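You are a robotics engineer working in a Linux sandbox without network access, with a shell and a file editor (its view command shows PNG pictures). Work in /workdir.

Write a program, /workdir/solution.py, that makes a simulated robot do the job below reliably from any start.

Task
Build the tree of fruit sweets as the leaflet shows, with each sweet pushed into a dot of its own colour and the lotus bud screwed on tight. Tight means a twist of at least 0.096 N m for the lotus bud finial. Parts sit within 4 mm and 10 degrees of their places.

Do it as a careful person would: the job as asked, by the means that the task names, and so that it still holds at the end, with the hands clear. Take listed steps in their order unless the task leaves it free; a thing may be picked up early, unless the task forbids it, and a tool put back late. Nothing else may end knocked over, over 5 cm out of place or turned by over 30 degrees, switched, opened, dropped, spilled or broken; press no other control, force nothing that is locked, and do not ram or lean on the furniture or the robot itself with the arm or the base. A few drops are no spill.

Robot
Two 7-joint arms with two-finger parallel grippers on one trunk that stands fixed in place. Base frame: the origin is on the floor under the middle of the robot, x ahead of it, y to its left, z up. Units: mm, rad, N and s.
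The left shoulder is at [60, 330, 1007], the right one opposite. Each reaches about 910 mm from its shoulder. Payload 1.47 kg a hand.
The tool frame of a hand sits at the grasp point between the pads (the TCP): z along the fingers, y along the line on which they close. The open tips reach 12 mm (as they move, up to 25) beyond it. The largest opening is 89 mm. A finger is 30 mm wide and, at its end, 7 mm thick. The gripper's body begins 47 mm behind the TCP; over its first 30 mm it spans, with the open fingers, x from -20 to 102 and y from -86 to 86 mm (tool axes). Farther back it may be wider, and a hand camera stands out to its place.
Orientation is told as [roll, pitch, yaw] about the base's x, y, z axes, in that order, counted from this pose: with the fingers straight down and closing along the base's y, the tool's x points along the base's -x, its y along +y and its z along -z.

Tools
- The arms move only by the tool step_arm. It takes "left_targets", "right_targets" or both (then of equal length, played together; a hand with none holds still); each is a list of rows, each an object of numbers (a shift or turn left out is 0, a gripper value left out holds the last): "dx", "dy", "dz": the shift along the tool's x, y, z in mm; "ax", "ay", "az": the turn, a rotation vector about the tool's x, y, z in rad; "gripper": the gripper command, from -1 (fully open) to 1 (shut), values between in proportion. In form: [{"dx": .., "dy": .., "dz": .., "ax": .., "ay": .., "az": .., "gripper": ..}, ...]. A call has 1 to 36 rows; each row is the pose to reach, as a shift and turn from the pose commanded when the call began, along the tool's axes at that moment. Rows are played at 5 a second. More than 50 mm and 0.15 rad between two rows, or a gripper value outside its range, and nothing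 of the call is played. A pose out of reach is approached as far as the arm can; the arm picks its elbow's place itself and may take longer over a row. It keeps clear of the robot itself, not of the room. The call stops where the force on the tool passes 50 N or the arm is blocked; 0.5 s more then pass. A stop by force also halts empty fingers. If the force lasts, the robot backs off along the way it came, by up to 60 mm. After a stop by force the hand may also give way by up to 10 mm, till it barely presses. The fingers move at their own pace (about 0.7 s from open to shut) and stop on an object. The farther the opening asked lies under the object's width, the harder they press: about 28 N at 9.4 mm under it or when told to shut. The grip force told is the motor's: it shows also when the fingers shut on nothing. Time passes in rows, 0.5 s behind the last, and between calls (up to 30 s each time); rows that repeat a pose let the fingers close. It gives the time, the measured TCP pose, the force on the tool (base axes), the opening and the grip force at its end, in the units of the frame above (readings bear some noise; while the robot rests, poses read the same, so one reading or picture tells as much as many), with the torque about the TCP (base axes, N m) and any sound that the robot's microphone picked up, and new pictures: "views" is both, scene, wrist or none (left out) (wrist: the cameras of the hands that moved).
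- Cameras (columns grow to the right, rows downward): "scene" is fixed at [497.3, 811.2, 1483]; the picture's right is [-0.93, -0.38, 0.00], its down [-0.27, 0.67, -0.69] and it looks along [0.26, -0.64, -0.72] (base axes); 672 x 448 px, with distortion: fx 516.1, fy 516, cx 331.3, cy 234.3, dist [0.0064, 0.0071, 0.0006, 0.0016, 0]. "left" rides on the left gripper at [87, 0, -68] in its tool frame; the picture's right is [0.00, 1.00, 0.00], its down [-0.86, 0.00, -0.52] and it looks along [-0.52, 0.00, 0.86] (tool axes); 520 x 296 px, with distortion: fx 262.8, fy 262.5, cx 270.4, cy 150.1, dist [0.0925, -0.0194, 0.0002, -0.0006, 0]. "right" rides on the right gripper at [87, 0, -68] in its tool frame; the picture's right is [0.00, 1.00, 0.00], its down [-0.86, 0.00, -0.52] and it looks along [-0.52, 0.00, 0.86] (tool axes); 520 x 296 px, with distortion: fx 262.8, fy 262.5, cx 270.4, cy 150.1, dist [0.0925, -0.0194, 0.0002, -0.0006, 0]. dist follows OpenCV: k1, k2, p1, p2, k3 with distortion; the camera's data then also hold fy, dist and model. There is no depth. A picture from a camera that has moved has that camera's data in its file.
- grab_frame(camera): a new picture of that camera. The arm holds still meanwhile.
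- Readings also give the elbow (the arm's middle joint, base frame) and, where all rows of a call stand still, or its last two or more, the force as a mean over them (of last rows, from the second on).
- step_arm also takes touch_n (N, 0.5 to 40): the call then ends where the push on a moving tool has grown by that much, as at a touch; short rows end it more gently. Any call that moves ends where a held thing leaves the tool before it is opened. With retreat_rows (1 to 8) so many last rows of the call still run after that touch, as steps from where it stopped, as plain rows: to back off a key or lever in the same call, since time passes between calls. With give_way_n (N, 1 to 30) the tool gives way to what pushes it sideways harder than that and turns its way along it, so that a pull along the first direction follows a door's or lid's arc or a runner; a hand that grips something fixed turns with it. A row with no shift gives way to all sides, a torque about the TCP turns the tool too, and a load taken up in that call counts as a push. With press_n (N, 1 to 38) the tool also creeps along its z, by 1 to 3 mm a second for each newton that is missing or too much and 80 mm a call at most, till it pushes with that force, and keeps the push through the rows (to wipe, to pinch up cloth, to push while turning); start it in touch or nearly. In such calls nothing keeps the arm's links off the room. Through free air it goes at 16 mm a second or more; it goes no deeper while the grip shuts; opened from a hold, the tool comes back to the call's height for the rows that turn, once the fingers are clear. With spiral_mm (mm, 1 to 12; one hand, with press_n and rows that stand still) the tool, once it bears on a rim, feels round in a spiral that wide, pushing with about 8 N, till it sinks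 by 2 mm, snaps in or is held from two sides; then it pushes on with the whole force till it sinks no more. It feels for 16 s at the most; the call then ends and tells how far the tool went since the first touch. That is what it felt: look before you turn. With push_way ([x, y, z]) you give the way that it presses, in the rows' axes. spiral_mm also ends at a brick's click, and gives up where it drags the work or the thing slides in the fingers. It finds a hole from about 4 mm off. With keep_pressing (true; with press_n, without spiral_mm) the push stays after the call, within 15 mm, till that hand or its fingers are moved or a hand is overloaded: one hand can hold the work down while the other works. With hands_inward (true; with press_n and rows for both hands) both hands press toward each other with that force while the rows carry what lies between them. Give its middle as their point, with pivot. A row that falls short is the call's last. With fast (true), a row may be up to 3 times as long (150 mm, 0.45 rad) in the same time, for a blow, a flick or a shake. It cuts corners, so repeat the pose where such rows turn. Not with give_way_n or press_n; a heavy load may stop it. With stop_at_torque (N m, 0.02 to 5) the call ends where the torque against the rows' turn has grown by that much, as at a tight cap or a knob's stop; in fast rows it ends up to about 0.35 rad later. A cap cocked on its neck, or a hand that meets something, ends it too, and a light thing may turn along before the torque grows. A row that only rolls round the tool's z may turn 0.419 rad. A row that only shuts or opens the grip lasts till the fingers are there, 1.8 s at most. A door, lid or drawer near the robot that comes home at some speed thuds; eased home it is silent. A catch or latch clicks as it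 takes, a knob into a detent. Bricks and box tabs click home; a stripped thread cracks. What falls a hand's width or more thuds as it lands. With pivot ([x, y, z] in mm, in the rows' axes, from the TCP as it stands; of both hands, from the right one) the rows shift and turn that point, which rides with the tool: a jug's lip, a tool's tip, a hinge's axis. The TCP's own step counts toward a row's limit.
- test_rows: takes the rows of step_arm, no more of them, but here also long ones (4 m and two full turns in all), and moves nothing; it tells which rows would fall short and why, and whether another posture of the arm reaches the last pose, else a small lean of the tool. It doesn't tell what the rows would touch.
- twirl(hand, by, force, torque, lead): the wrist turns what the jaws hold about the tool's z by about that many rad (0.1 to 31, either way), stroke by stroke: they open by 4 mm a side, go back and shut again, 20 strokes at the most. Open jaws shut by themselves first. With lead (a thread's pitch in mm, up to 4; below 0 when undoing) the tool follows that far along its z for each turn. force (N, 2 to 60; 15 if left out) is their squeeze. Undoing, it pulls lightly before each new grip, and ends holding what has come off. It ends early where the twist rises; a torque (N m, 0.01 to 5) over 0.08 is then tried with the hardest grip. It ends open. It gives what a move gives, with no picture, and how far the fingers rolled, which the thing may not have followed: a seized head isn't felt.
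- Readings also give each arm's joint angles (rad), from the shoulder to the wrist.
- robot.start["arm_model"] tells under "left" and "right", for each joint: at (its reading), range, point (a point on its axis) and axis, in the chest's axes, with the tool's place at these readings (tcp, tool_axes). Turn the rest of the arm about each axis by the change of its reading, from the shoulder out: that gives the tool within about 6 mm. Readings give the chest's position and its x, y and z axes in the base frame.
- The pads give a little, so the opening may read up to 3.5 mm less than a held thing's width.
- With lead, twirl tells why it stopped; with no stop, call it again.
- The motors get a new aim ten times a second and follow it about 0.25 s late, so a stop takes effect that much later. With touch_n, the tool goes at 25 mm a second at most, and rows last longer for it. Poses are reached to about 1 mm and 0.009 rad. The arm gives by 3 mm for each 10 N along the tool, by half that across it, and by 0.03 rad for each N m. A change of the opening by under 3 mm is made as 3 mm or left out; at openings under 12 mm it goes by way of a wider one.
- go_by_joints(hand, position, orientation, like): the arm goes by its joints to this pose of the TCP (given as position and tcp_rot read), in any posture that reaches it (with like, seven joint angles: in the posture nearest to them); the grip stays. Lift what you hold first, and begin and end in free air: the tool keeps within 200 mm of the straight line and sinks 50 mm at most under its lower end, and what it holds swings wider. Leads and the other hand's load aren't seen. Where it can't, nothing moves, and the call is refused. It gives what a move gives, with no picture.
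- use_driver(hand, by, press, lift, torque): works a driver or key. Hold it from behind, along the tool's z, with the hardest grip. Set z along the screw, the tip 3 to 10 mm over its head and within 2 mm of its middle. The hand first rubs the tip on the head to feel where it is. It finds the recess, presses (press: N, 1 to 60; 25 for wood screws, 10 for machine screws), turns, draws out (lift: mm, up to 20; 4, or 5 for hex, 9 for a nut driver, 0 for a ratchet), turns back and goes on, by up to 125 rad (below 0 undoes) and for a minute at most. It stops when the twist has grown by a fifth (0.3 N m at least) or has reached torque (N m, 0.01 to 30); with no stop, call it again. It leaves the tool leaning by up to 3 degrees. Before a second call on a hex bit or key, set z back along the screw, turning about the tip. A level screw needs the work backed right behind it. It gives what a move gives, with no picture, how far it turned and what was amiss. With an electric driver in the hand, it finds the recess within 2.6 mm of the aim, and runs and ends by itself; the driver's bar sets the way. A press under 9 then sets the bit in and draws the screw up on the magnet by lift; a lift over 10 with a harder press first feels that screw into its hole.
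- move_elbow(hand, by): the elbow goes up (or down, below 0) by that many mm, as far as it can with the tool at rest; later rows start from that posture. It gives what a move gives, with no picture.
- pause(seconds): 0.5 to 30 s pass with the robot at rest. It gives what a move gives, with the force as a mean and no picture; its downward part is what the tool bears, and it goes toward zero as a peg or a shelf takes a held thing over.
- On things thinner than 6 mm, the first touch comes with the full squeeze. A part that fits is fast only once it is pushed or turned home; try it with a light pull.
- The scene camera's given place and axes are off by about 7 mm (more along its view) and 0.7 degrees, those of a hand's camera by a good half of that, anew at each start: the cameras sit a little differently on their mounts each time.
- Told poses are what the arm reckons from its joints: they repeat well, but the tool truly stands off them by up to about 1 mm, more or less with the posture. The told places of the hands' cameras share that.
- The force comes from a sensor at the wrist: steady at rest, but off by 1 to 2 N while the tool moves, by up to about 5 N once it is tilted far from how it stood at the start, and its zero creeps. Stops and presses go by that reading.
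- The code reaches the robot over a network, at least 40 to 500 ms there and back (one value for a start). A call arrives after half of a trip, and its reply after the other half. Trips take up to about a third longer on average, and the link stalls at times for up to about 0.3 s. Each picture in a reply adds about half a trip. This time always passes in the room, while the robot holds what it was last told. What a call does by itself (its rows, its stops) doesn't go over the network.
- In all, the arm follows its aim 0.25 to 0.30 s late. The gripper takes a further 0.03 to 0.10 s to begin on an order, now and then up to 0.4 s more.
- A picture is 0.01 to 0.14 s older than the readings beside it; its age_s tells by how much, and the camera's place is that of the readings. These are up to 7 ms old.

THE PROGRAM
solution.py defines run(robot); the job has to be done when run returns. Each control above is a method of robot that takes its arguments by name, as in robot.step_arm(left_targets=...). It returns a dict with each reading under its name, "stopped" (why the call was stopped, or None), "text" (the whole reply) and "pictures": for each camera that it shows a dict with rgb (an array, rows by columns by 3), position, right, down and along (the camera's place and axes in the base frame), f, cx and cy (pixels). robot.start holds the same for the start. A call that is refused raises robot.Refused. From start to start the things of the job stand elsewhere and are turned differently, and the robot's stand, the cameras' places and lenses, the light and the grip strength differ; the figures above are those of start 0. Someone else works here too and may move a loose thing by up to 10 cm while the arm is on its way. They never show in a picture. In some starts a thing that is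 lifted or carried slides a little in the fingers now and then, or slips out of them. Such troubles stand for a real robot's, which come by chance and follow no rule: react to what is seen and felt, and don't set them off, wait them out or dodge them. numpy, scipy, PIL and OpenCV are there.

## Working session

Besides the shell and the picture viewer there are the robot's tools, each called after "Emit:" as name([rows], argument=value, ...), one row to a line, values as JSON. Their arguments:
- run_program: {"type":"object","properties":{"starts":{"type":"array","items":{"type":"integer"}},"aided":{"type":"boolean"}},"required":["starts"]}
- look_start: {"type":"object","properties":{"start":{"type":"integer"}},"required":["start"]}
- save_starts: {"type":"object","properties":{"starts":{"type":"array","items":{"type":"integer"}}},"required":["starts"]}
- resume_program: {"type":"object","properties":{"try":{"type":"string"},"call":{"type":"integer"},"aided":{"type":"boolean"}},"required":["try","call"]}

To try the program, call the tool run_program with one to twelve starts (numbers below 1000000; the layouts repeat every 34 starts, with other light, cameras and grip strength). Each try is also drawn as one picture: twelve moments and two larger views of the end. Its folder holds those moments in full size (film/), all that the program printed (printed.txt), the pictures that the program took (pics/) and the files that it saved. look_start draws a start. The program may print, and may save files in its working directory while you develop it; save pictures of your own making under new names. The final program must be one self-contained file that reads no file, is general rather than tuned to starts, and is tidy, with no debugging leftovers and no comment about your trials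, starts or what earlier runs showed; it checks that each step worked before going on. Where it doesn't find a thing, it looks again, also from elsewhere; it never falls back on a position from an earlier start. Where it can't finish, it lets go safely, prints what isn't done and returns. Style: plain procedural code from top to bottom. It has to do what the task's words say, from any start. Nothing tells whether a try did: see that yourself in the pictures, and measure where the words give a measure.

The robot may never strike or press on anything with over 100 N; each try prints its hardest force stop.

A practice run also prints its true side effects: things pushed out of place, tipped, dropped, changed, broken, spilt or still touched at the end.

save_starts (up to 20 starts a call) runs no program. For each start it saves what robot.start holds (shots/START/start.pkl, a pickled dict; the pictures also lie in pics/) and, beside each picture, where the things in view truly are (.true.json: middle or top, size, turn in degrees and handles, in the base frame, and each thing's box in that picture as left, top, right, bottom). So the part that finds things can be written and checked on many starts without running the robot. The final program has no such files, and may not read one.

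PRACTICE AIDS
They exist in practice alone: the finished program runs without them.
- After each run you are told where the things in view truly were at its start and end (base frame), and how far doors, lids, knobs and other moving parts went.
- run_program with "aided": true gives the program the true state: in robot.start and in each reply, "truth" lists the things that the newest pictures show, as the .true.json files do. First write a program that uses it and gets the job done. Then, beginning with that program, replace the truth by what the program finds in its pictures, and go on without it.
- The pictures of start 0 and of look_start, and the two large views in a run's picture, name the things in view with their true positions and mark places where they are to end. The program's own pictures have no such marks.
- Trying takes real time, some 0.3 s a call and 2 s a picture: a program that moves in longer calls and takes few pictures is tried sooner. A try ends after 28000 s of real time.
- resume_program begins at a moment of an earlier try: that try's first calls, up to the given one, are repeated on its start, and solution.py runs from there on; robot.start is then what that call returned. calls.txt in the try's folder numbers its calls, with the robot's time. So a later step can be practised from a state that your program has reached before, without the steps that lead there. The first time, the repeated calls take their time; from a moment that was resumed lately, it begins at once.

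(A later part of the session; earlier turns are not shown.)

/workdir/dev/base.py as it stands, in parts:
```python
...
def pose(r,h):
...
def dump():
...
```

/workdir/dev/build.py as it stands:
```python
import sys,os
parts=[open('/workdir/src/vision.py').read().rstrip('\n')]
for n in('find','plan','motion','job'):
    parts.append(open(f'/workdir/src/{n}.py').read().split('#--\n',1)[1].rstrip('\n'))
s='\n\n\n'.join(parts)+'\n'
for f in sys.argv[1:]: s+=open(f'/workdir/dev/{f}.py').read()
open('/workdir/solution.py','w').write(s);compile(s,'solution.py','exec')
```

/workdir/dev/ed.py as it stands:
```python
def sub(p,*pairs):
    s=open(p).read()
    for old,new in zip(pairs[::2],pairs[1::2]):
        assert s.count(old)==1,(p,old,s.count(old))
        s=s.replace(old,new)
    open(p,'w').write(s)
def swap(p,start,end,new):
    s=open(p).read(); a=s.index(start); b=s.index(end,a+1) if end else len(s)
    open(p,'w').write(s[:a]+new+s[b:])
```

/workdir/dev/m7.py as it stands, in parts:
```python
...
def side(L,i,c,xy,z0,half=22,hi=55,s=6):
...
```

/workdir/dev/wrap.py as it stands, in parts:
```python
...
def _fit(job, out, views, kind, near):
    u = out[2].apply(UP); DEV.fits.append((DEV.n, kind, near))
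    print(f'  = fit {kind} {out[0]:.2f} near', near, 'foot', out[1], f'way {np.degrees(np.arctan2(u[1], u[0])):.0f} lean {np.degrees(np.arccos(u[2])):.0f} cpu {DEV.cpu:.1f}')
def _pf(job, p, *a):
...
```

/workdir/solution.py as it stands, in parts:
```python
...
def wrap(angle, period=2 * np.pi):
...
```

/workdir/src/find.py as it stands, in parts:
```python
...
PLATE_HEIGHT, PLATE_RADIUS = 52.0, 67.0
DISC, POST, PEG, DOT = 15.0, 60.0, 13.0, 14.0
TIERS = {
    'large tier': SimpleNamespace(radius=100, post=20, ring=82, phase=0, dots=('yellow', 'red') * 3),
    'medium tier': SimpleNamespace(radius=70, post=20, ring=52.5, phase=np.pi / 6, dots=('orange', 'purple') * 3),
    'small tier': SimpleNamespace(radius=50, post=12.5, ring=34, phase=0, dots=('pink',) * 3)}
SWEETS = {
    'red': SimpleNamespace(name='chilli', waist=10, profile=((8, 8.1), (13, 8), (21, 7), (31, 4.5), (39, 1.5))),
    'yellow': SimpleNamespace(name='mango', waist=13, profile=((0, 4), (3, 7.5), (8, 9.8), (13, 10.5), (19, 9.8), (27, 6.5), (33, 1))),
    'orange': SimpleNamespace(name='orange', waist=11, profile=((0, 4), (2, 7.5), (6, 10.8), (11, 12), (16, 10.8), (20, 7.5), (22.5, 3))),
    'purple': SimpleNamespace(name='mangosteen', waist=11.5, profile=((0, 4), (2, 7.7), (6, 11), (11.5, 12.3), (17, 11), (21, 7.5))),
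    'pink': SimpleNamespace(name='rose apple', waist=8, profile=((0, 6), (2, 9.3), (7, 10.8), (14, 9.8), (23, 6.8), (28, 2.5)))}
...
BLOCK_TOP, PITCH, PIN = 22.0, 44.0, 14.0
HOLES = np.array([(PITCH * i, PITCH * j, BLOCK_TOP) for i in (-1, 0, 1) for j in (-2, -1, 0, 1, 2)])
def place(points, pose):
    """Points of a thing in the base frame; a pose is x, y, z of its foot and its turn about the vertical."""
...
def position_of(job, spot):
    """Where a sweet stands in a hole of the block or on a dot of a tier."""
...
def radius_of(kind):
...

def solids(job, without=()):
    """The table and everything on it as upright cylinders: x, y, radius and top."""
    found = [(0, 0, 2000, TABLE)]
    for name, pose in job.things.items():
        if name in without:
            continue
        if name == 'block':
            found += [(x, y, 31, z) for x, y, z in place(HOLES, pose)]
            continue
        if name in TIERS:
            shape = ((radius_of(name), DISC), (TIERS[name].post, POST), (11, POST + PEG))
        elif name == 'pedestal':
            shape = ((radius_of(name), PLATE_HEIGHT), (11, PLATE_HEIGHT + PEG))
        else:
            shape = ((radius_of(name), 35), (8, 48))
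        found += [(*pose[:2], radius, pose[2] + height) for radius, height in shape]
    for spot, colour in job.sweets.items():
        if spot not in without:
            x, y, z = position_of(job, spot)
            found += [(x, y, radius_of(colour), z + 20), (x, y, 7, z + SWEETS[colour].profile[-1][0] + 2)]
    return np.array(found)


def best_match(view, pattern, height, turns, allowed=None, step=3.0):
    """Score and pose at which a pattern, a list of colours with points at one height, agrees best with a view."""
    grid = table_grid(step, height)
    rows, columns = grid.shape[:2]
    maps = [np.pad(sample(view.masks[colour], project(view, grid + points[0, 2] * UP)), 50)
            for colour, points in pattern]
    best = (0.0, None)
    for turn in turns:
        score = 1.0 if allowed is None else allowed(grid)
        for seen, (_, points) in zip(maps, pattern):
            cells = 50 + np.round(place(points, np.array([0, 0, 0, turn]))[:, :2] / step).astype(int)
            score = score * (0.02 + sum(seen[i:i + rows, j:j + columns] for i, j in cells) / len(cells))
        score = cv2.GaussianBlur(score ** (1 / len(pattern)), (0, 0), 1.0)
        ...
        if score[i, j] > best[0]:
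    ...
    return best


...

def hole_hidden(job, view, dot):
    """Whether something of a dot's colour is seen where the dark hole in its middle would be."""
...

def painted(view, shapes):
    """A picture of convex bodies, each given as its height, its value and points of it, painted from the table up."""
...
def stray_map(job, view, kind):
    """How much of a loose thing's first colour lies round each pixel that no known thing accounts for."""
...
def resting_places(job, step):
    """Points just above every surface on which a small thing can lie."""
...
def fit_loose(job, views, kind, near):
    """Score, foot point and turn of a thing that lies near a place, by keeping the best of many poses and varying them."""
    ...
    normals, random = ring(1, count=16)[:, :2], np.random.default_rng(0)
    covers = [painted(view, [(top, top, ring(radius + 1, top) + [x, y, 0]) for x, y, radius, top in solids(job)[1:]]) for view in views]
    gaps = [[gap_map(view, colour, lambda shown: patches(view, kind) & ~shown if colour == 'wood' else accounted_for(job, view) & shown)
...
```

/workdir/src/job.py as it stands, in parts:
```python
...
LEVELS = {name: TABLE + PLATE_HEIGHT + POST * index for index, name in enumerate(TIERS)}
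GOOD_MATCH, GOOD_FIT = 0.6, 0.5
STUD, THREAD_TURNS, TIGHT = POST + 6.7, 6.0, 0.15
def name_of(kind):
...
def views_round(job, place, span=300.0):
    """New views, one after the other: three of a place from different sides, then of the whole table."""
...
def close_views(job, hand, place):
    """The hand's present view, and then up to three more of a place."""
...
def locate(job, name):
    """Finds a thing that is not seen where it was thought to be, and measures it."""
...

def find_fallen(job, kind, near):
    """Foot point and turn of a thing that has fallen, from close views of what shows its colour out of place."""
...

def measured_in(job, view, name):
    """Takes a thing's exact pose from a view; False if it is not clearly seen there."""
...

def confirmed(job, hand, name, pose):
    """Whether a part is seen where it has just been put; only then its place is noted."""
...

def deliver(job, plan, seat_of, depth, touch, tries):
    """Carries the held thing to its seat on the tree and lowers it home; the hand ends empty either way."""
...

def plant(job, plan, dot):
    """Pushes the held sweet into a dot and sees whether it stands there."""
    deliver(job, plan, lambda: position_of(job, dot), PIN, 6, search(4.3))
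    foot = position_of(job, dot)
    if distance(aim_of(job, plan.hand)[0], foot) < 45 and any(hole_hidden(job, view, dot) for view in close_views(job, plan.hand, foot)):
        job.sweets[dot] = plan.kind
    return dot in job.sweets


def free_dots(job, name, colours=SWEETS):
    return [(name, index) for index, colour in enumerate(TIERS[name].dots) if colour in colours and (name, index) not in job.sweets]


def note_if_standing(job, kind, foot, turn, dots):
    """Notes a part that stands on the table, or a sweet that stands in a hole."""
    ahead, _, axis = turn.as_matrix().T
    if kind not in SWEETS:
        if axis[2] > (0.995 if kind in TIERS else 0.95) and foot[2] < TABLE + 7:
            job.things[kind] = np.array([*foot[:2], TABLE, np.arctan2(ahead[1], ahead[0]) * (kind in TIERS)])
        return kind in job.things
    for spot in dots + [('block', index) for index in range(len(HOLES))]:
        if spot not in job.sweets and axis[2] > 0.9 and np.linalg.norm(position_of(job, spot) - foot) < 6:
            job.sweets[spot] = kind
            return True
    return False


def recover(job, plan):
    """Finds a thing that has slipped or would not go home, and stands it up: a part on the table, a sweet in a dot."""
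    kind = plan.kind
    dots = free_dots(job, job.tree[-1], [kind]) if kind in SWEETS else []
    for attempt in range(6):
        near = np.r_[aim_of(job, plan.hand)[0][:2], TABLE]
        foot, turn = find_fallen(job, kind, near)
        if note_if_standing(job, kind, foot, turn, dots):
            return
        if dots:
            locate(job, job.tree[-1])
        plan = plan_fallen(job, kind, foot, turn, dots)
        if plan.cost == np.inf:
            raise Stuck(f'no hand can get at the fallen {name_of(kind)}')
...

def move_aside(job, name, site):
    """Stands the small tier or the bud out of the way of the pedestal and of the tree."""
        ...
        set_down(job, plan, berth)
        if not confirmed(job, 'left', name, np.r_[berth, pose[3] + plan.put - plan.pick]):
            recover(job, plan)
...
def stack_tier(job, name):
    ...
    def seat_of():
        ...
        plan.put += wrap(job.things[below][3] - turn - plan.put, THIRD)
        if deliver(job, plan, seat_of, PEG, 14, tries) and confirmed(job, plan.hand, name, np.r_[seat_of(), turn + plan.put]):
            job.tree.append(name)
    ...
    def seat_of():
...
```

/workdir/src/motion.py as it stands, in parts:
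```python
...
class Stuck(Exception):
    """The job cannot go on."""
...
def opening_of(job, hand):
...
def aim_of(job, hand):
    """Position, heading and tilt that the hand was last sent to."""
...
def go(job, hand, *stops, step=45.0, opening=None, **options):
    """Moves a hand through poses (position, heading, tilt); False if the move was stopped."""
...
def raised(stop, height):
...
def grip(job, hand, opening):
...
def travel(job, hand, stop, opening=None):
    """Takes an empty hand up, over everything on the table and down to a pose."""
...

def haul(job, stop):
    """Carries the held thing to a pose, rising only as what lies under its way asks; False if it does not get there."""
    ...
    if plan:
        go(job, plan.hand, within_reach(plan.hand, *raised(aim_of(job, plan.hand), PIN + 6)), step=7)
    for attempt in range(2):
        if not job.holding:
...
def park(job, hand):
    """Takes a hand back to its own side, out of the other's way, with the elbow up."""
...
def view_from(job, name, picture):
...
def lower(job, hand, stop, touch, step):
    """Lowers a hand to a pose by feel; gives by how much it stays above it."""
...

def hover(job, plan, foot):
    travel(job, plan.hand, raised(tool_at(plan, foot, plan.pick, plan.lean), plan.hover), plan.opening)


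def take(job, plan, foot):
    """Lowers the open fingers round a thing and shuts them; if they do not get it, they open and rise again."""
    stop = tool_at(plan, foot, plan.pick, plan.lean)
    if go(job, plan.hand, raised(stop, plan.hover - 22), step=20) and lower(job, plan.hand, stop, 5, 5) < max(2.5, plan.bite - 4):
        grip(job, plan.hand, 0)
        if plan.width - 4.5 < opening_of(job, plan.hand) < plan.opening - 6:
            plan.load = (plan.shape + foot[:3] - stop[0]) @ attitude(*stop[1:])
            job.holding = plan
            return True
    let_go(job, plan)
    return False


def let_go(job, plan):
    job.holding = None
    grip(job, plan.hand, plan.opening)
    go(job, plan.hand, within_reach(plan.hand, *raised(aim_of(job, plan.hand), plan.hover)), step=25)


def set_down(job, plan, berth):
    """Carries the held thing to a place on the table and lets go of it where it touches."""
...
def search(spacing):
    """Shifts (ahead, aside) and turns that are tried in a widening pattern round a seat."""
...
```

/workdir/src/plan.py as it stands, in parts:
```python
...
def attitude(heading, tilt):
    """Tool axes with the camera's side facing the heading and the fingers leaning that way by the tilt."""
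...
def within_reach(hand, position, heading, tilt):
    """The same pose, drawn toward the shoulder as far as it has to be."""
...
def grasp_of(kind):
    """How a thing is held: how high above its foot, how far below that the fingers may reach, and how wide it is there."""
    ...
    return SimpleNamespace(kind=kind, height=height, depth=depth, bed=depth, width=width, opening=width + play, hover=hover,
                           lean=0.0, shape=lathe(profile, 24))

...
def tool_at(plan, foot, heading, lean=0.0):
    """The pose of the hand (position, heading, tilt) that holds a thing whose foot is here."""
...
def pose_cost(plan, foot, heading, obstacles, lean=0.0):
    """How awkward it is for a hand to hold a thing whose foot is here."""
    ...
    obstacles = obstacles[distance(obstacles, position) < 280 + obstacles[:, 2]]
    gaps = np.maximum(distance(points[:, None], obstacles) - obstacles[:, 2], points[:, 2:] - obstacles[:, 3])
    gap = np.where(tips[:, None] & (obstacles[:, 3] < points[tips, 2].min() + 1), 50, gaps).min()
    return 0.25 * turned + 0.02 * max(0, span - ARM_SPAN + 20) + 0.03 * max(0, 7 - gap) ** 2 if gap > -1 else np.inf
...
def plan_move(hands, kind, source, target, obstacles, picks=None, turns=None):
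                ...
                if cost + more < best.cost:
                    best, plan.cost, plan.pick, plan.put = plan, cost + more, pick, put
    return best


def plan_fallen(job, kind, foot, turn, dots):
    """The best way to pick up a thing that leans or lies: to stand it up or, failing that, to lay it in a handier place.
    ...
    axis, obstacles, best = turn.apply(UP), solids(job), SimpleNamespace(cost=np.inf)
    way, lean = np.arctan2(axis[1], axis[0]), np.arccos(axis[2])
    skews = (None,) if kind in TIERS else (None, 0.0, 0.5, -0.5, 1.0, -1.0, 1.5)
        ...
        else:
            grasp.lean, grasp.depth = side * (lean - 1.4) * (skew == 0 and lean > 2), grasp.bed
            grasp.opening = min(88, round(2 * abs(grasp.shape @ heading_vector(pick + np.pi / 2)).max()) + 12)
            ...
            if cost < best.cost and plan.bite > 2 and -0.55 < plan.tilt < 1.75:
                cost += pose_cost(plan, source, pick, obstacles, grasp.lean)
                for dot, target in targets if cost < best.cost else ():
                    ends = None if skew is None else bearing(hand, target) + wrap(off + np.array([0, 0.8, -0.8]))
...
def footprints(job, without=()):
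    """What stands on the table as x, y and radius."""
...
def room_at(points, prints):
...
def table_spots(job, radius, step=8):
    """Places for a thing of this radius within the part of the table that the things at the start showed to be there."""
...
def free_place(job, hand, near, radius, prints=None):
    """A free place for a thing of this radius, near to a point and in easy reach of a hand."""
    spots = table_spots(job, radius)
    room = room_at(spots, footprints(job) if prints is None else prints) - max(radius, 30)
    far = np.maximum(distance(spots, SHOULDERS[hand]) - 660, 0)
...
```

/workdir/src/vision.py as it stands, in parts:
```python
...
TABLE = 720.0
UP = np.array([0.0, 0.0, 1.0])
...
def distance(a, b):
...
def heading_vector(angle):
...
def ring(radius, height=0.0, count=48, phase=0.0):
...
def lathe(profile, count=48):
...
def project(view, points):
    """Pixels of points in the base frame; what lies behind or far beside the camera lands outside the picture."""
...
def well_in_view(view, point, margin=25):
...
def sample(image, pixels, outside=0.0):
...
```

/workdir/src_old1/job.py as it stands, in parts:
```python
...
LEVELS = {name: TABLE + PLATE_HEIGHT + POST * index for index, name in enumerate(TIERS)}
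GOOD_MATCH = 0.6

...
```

```bash
cd /workdir; python - <<'E'
import sys; sys.path.insert(0,'dev')
from ed import *
F='src/find.py'; J='src/job.py'; P='src/plan.py'; M='src/motion.py'
swap(F,'def hole_hidden','def painted','''def hole_hidden(job, view, spot, colour):
    """Whether a colour is seen where the dark hole of a dot or of the block would be."""
    pixels = project(view, position_of(job, spot) + np.vstack([ring(1, count=8), ring(2.5, count=8)]))
    return sample(view.masks[colour], pixels[None]).mean() > 0.6


''')
sub(P,"    spots = table_spots(job, radius)\n    room","    spots = table_spots(job, min(radius, 100))\n    room",
"np.arccos(axis[2])","np.arccos(np.clip(axis[2], -1, 1))")
sub(M,'''def haul(job, stop):''','''def lift(job):
    """Lifts the held thing just free, and draws it out from under the tiers of the tree."""
    plan = job.holding
    position, heading, tilt = raised(aim_of(job, plan.hand), PIN + 6)
    stops, load = [within_reach(plan.hand, position, heading, tilt)], plan.load @ attitude(heading, tilt).T + position
    for name in job.tree[1:]:
        centre = job.things[name][:3]
        overlap = radius_of(name) + 6 - distance(load[load[:, 2] < centre[2] + DISC], centre).min(initial=999)
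        if overlap > 0 and len(stops) == 1:
            away = (load.mean(0) - centre) * [1, 1, 0]
            stops.append((position + overlap * away / np.linalg.norm(away), heading, tilt))
    go(job, plan.hand, *stops, step=7)


def haul(job, stop):''','''        go(job, plan.hand, within_reach(plan.hand, *raised(aim_of(job, plan.hand), PIN + 6)), step=7)
''','''        lift(job)
''')
swap(J,'def find_fallen','def measured_in','')
swap(J,'def confirmed','def deliver','''def confirmed(job, hand, name, pose, leeway):
    """Whether a part is seen where it has just been put; only then its place is noted."""
    job.things[name] = pose.copy()
    if any(measured_in(job, view, name) for view in close_views(job, hand, pose)) and distance(job.things[name], pose) < leeway:
        return True
    del job.things[name]
    return False


''')
swap(J,'def plant','def move_aside','''def plant(job, plan, dot):
    """Pushes the held sweet into a dot; it counts once it is felt to go home and seen to hide the hole."""
    if (deliver(job, plan, lambda: position_of(job, dot), PIN, 6, search(4.3))
            and any(hole_hidden(job, view, dot, plan.kind) for view in close_views(job, plan.hand, position_of(job, dot)))):
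        job.sweets[dot] = plan.kind
    return dot in job.sweets


def free_dots(job, name, colours=SWEETS):
    return [(name, index) for index, colour in enumerate(TIERS[name].dots) if colour in colours and (name, index) not in job.sweets]


def stray_views(job, kind, near):
    """One after the other, the places that show a thing's colour where nothing known does, each with three close views."""
    places = resting_places(job, 6)
    for view in views_round(job, near):
        for name in [*job.tree[1:][-1:], 'block']:
            if not view.fixed and well_in_view(view, job.things[name][:3], 50):
                measured_in(job, view, name)
        strays = stray_map(job, view, kind)
        for attempt in range(2):
            shown = sample(strays, project(view, places)[None])[0]
            if shown.max() < 0.4:
                break
            spot = places[(np.minimum(shown, 0.8) - 0.001 * np.linalg.norm(places - view.origin, axis=1)).argmax()]
            yield spot, list(itertools.islice(views_round(job, spot, 190 + 1.6 * radius_of(kind)), 3))
            places = places[np.linalg.norm(project(view, places) - project(view, spot), axis=1) > 25]


def find_fallen(job, kind, near, dots):
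    """Foot point and turn of a thing that has fallen; None, and its place noted, if it stands on the table or in a hole."""
    holes = dots + [('block', index) for index in range(len(HOLES)) if ('block', index) not in job.sweets and kind in SWEETS]
    for spot, views in stray_views(job, kind, near):
        score, foot, turn = fit_loose(job, views, kind, spot)
        ahead, _, axis = turn.as_matrix().T
        upright, clear = axis[2] > 0.99, score > (0.6 if kind in TIERS else 0.41)
        if clear and upright and kind not in SWEETS and foot[2] < TABLE + 7:
            job.things[kind] = np.array([*foot[:2], TABLE, np.arctan2(ahead[1], ahead[0]) * (kind in TIERS)])
            return None
        if clear and not (upright and kind in SWEETS):
            return foot, turn
        for hole in holes:
            if (np.linalg.norm(foot + 11 * (axis - UP) - position_of(job, hole)) < 9
                    and sum(hole_hidden(job, view, hole, kind) for view in views) >= 2):
                job.sweets[hole] = kind
                return None
    raise Stuck(f'the {name_of(kind)} has fallen out of sight')


def recover(job, plan):
    """Finds a thing that has slipped or would not go home, and stands it up: a part on the table, a sweet in a dot."""
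    kind = plan.kind
    dots, near = free_dots(job, job.tree[-1], [kind]) if kind in SWEETS else [], aim_of(job, plan.hand)[0]
    for attempt in range(7):
        fallen = find_fallen(job, kind, np.r_[near[:2], TABLE], dots)
        if not fallen:
            return
        if dots:
            locate(job, job.tree[-1])
        plan = plan_fallen(job, kind, *fallen, dots)
        if plan.cost == np.inf:
            raise Stuck(f'no hand can get at the fallen {name_of(kind)}')
        hover(job, plan, plan.source)
        if take(job, plan, plan.source):
            if not plan.dot:
                set_down(job, plan, plan.target)
            elif plant(job, plan, plan.dot):
                return park(job, job.working)
        near = aim_of(job, plan.hand)[0]
    raise Stuck(f'the fallen {name_of(kind)} cannot be stood up')


''')
sub(J,"GOOD_MATCH, GOOD_FIT = 0.6, 0.5","GOOD_MATCH = 0.6",
"np.r_[berth, pose[3] + plan.put - plan.pick]):","np.r_[berth, pose[3] + plan.put - plan.pick], np.inf):",
"np.r_[seat_of(), turn + plan.put]):","np.r_[seat_of(), turn + plan.put], 9):")
E
cat > dev/ev3.py <<'E'
# offline: fit + plan_fallen on the logged falls
import pickle,sys,time; sys.path[:0]=['src']
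from job import *
np.set_printoptions(suppress=True,precision=0,linewidth=220)
D=pickle.load(open('/tmp/ds2.pkl','rb')); sel=sys.argv[1:]
try: FIT=pickle.load(open('/tmp/fit3.pkl','rb'))
except Exception: FIT={}
for i in map(int,sel):
    d=D[i]; job=SimpleNamespace(**d['st']); kind=d['kind']; job.holding=None
    if i not in FIT: FIT[i]=fit_loose(job,[view_from(job,c,p) for c,p in d['pics']],kind,d['near'])
    score,foot,turn=FIT[i]; u=turn.apply(UP); t0=time.time(); c=foot+grasp_of(kind).height*u
    dots=free_dots(job,job.tree[-1],[kind]) if kind in SWEETS else []
    p=plan_fallen(job,kind,foot,turn,dots); tr=job.things['pedestal']
    print(i,kind,c,f'way {np.degrees(np.arctan2(u[1],u[0])):.0f} lean {np.degrees(np.arccos(np.clip(u[2],-1,1))):.0f} tree {distance(c,tr):.0f} at {np.degrees(np.arctan2(*(c-tr[:3])[1::-1])):.0f} block {room_at(c,footprints(job,job.things)):.0f}',f'cost {p.cost:.1f} {time.time()-t0:.1f}s', p.cost < np.inf and f'{p.hand} pick {np.degrees(p.pick):.0f}/{np.degrees(p.tilt - p.lean):.0f} put {np.degrees(p.put):.0f}/{np.degrees(p.tilt):.0f} bite {p.bite:.1f} open {p.opening:.0f} to {p.dot or p.target}')
pickle.dump(FIT,open('/tmp/fit3.pkl','wb'))
E
python dev/ev3.py 12 14 19 21 23 26 28 29 33 34 39 44 45 47 51 53 55 56 57 75 76 78 79 80 81 83 84 87 88 93 96 102 103
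```

```text
12 orange [692.  88. 732.] way -157 lean 62 tree 137 at -45 block 36 cost 10.1 0.4s left pick -6/-6 put 105/-6 bite 8.8 open 36 to [744. 328. 721.]
14 orange [605.  77. 732.] way 74 lean 62 tree 103 at -98 block 22 cost inf 0.7s False
19 yellow [556. -21. 730.] way -15 lean 88 tree 119 at -112 block 8 cost inf 0.7s False
21 orange [708.  52. 732.] way -97 lean 134 tree 113 at -19 block 90 cost inf 0.6s False
23 red [607.  74. 728.] way -35 lean 91 tree 103 at -75 block 41 cost inf 0.6s False
26 red [637. -29. 750.] way 149 lean 91 tree 210 at -75 block -8 cost 10.1 0.5s right pick 120/-0 put 26/-0 bite 6.1 open 42 to [ 712. -232.  718.]
28 red [733.  71. 728.] way 52 lean 91 tree 128 at -52 block 70 cost 13.1 0.4s left pick -71/6 put -69/6 bite 4.9 open 62 to [712. 416. 718.]
29 red [711. 416. 728.] way 53 lean 91 tree 251 at 77 block 398 cost 1.2 0.4s left pick 53/0 put -4/91 bite 6.1 open 27 to ('large tier', 5)
33 red [ 731. -157.  728.] way 20 lean 91 tree 337 at -77 block 39 cost 6.6 0.3s right pick 20/-0 put 7/-0 bite 6.1 open 28 to [ 712. -248.  718.]
34 red [ 711. -247.  728.] way 6 lean 91 tree 423 at -82 block 51 cost 3.0 0.3s right pick 6/-6 put 78/85 bite 4.1 open 27 to ('large tier', 1)
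39 yellow [672.  81. 730.] way 172 lean 88 tree 92 at -79 block 61 cost inf 0.5s False
44 yellow [712.  51. 731.] way 166 lean 106 tree 159 at -48 block 46 cost 7.0 0.2s left pick -14/-0 put -135/-0 bite 8.5 open 33 to [744. 320. 718.]
45 yellow [744. 320. 731.] way 42 lean 106 tree 206 at 47 block 314 cost 6.2 0.3s left pick 42/-0 put -1/-0 bite 8.5 open 33 to [720. 320. 718.]
47 yellow [718.  52. 730.] way 139 lean 88 tree 164 at -46 block 50 cost 7.2 0.3s left pick -41/6 put -135/6 bite 7.3 open 33 to [744. 320. 718.]
51 red [ 757. -149.  728.] way 113 lean 91 tree 354 at -64 block 56 cost 9.8 0.3s right pick 85/17 put 22/17 bite 4.1 open 42 to [ 712. -272.  718.]
53 red [ 703. -276.  728.] way 19 lean 91 tree 458 at -77 block 57 cost 1.0 0.4s right pick 19/-0 put 45/91 bite 6.1 open 27 to ('large tier', 3)
55 orange [706. 126. 732.] way -138 lean 62 tree 112 at -23 block 116 cost inf 0.5s False
56 purple [622.  30. 730.] way -40 lean 180 tree 141 at -82 block 17 cost 11.3 0.6s right pick -98/-17 put -6/-17 bite 8.5 open 37 to [ 624. -280.  721.]
57 purple [ 625. -280.  730.] way -133 lean 180 tree 450 at -87 block 57 cost 8.5 0.4s right pick 18/-0 put 111/-0 bite 10.3 open 37 to [ 624. -280.  721.]
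75 pink [583.  80. 731.] way 95 lean 93 tree 91 at -102 block 63 cost inf 0.5s False
76 pink [575.  89. 731.] way 57 lean 106 tree 84 at -109 block 73 cost inf 0.5s False
78 large tier [738. 227. 787.] way 39 lean 17 tree 160 at 25 block 227 cost 0.2 0.1s left pick 39/6 put 24/22 bite 20.9 open 62 to [712. 624. 720.]
79 yellow [659. 136. 798.] way -115 lean 106 tree 67 at -14 block 125 cost 2.1 0.5s left pick -115/-17 put -21/89 bite 3.6 open 32 to ('large tier', 2)
80 yellow [663. 141. 797.] way -161 lean 88 tree 69 at -11 block 129 cost 6.7 0.3s left pick 19/-0 put -126/-0 bite 8.5 open 33 to [712. 424. 718.]
81 yellow [712. 426. 730.] way 56 lean 88 tree 296 at 67 block 418 cost 0.4 0.4s left pick 56/-0 put -21/88 bite 8.5 open 32 to ('large tier', 2)
83 red [667.  16. 728.] way 161 lean 91 tree 156 at -62 block 11 cost 13.4 0.5s right pick 67/6 put -42/6 bite 4.9 open 70 to [ 712. -264.  718.]
84 red [ 710. -265.  728.] way 49 lean 91 tree 434 at -74 block 55 cost 1.2 0.5s right pick 49/0 put 38/91 bite 6.1 open 27 to ('large tier', 3)
87 red [ 612. -175.  750.] way -31 lean 91 tree 328 at -87 block -11 cost 10.3 0.5s right pick -60/-0 put 22/-0 bite 6.1 open 42 to [ 632. -280.  718.]
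88 red [ 632. -281.  728.] way 23 lean 91 tree 435 at -85 block 53 cost 2.0 0.4s right pick 23/-11 put 36/80 bite 2.3 open 27 to ('large tier', 5)
93 yellow [611.   5. 731.] way -29 lean 106 tree 106 at -78 block 39 cost inf 0.7s False
96 red [637.  12. 728.] way 93 lean 91 tree 107 at -64 block 41 cost inf 0.6s False
102 yellow [571. -53. 753.] way 151 lean 106 tree 201 at -96 block -9 cost inf 0.7s False
103 red [ 637. -118.  750.] way 118 lean 91 tree 267 at -80 block -25 cost 2.8 0.5s right pick 118/-0 put 38/91 bite 6.1 open 27 to ('large tier', 3)
```

```bash
cd /workdir; python - <<'E'
import sys; sys.path.insert(0,'dev')
from ed import *
F='src/find.py'; J='src/job.py'; P='src/plan.py'; M='src/motion.py'
swap(F,'def solids','def best_match','''def solids(job, without=(), overhang=False):
    """The table and everything on it as upright cylinders: x, y, radius, top and, if overhangs count, bottom."""
    found = [(0, 0, 2000, TABLE, 0)]
    for name, pose in job.things.items():
        if name in without:
            continue
        if name == 'block':
            found += [(x, y, 31, z, 0) for x, y, z in place(HOLES, pose)]
            continue
        if name in TIERS:
            shape = ((radius_of(name), DISC), (TIERS[name].post, POST), (11, POST + PEG))
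        elif name == 'pedestal':
            shape = ((radius_of(name), PLATE_HEIGHT), (11, PLATE_HEIGHT + PEG))
        else:
            shape = ((radius_of(name), 35), (8, 48))
        found += [(*pose[:2], radius, pose[2] + height, pose[2]) for radius, height in shape]
    for spot, colour in job.sweets.items():
        if spot not in without:
            x, y, z = position_of(job, spot)
            found += [(x, y, radius_of(colour), z + 20, z), (x, y, 7, z + SWEETS[colour].profile[-1][0] + 2, z)]
    return np.array(found) * [1, 1, 1, 1, overhang]


''')
sub(F,"for x, y, radius, top in solids(job)[1:]","for x, y, radius, top, _ in solids(job)[1:]")
sub(P,"lean=0.0, shape=lathe(profile, 24))","lean=0.0, aside=np.zeros(3), shape=lathe(profile, 24))",
"""    gaps = np.maximum(distance(points[:, None], obstacles) - obstacles[:, 2], points[:, 2:] - obstacles[:, 3])
""","""    gaps = np.max([distance(points[:, None], obstacles) - obstacles[:, 2], points[:, 2:] - obstacles[:, 3], obstacles[:, 4] - points[:, 2:]], 0)
""",
'def plan_fallen(','''def pick_cost(job, plan):
    """How awkward it is to get at a fallen thing: from above or else, under a tier, from the side."""
    cost = pose_cost(plan, plan.source, plan.pick, solids(job), plan.lean)
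    if cost < np.inf or plan.kind in TIERS:
        return cost
    plan.aside = -30 * np.sign(plan.tilt - plan.lean) * heading_vector(plan.pick)
    return 3 + sum(pose_cost(plan, plan.source + share * plan.aside, plan.pick, solids(job, overhang=share < 1), plan.lean)
                   for share in (0, 0.5, 1)) / 2


def plan_fallen(''',
"side * (lean - 1.4) * (skew == 0 and lean > 2), grasp.bed","side * (lean - 1.4) * (lean > (3 if skew else 2)), grasp.bed",
"""                cost += pose_cost(plan, source, pick, obstacles, grasp.lean)
""","""                plan.source, plan.pick = source, pick
                cost += pick_cost(job, plan)
""","""                        best, plan.cost, plan.pick, plan.put = plan, cost + more, pick, put
                        plan.source, plan.target, plan.dot = source, target, dot
""","""                        best, plan.cost, plan.put, plan.target, plan.dot = plan, cost + more, put, target, dot
""")
swap(M,'def hover','def let_go','''def hover(job, plan, foot):
    travel(job, plan.hand, raised(tool_at(plan, foot[:3] + plan.aside, plan.pick, plan.lean), plan.hover), plan.opening)


def take(job, plan, foot):
    """Brings the open fingers round a thing and shuts them; if they do not get it, they open and rise again."""
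    stop, beside = (tool_at(plan, foot[:3] + shift, plan.pick, plan.lean) for shift in (0, plan.aside))
    if go(job, plan.hand, raised(beside, plan.hover - 22), step=20) and lower(job, plan.hand, beside, 5, 5) < max(2.5, plan.bite - 4):
        if plan.aside.any():
            go(job, plan.hand, stop, step=4, touch_n=5)
        grip(job, plan.hand, 0)
        if plan.width - 4.5 < opening_of(job, plan.hand) < plan.opening - 6:
            plan.load = (plan.shape + foot[:3] - stop[0]) @ attitude(*stop[1:])
            job.holding = plan
        if plan.aside.any():
            go(job, plan.hand, raised(beside, 4), step=6)
    if not job.holding:
        let_go(job, plan)
    return job.holding is not None


''')
sub('dev/ev3.py',"open {p.opening:.0f} to","open {p.opening:.0f} aside {p.aside[:2]} to")
E
python dev/ev3.py 12 14 19 21 23 39 55 56 57 75 76 93 96 102
```

```text
12 orange [692.  88. 732.] way -157 lean 62 tree 137 at -45 block 36 cost 10.1 1.3s left pick -6/-6 put 105/-6 bite 8.8 open 36 aside [0. 0.] to [744. 328. 721.]
14 orange [605.  77. 732.] way 74 lean 62 tree 103 at -98 block 22 cost inf 2.4s False
19 yellow [556. -21. 730.] way -15 lean 88 tree 119 at -112 block 8 cost inf 2.9s False
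21 orange [708.  52. 732.] way -97 lean 134 tree 113 at -19 block 90 cost inf 1.9s False
23 red [607.  74. 728.] way -35 lean 91 tree 103 at -75 block 41 cost 16.7 2.1s right pick 88/29 put 85/29 bite 3.1 open 62 aside [ -1. -30.] to [ 712. -232.  718.]
39 yellow [672.  81. 730.] way 172 lean 88 tree 92 at -79 block 61 cost 18.4 2.1s right pick 78/46 put -47/46 bite 5.0 open 66 aside [ -6. -29.] to [ 712. -312.  718.]
55 orange [706. 126. 732.] way -138 lean 62 tree 112 at -23 block 116 cost inf 2.1s False
56 purple [622.  30. 730.] way -40 lean 180 tree 141 at -82 block 17 cost inf 0.7s False
57 purple [ 625. -280.  730.] way -133 lean 180 tree 450 at -87 block 57 cost inf 0.5s False
75 pink [583.  80. 731.] way 95 lean 93 tree 91 at -102 block 63 cost 11.5 2.1s right pick 95/57 put 6/57 bite 5.4 open 33 aside [  3. -30.] to [ 592. -272.  723.]
76 pink [575.  89. 731.] way 57 lean 106 tree 84 at -109 block 73 cost inf 2.4s False
93 yellow [611.   5. 731.] way -29 lean 106 tree 106 at -78 block 39 cost inf 2.5s False
96 red [637.  12. 728.] way 93 lean 91 tree 107 at -64 block 41 cost inf 2.3s False
102 yellow [571. -53. 753.] way 151 lean 106 tree 201 at -96 block -9 cost inf 3.0s False
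```

```bash
cd /workdir; python - <<'E'
import sys; sys.path.insert(0,'dev')
from ed import *
sub('src/plan.py',"side * (lean - 1.4) * (lean > (3 if skew else 2)), grasp.bed","side * min(lean - 1.4, 1) * (lean > (3 if skew else 2)), grasp.bed")
sub('dev/wrap.py',"np.arccos(u[2])","np.arccos(np.clip(u[2], -1, 1))")
E
python dev/ev3.py 56 57; python dev/build.py wrap; wc solution.py
```

```text
56 purple [622.  30. 730.] way -40 lean 180 tree 141 at -82 block 17 cost inf 1.4s False
57 purple [ 625. -280.  730.] way -133 lean 180 tree 450 at -87 block 57 cost 7.1 0.4s right pick 47/57 put -129/-0 bite 8.2 open 37 aside [0. 0.] to [ 624. -280.  721.]
 1413  9097 71073 solution.py
```

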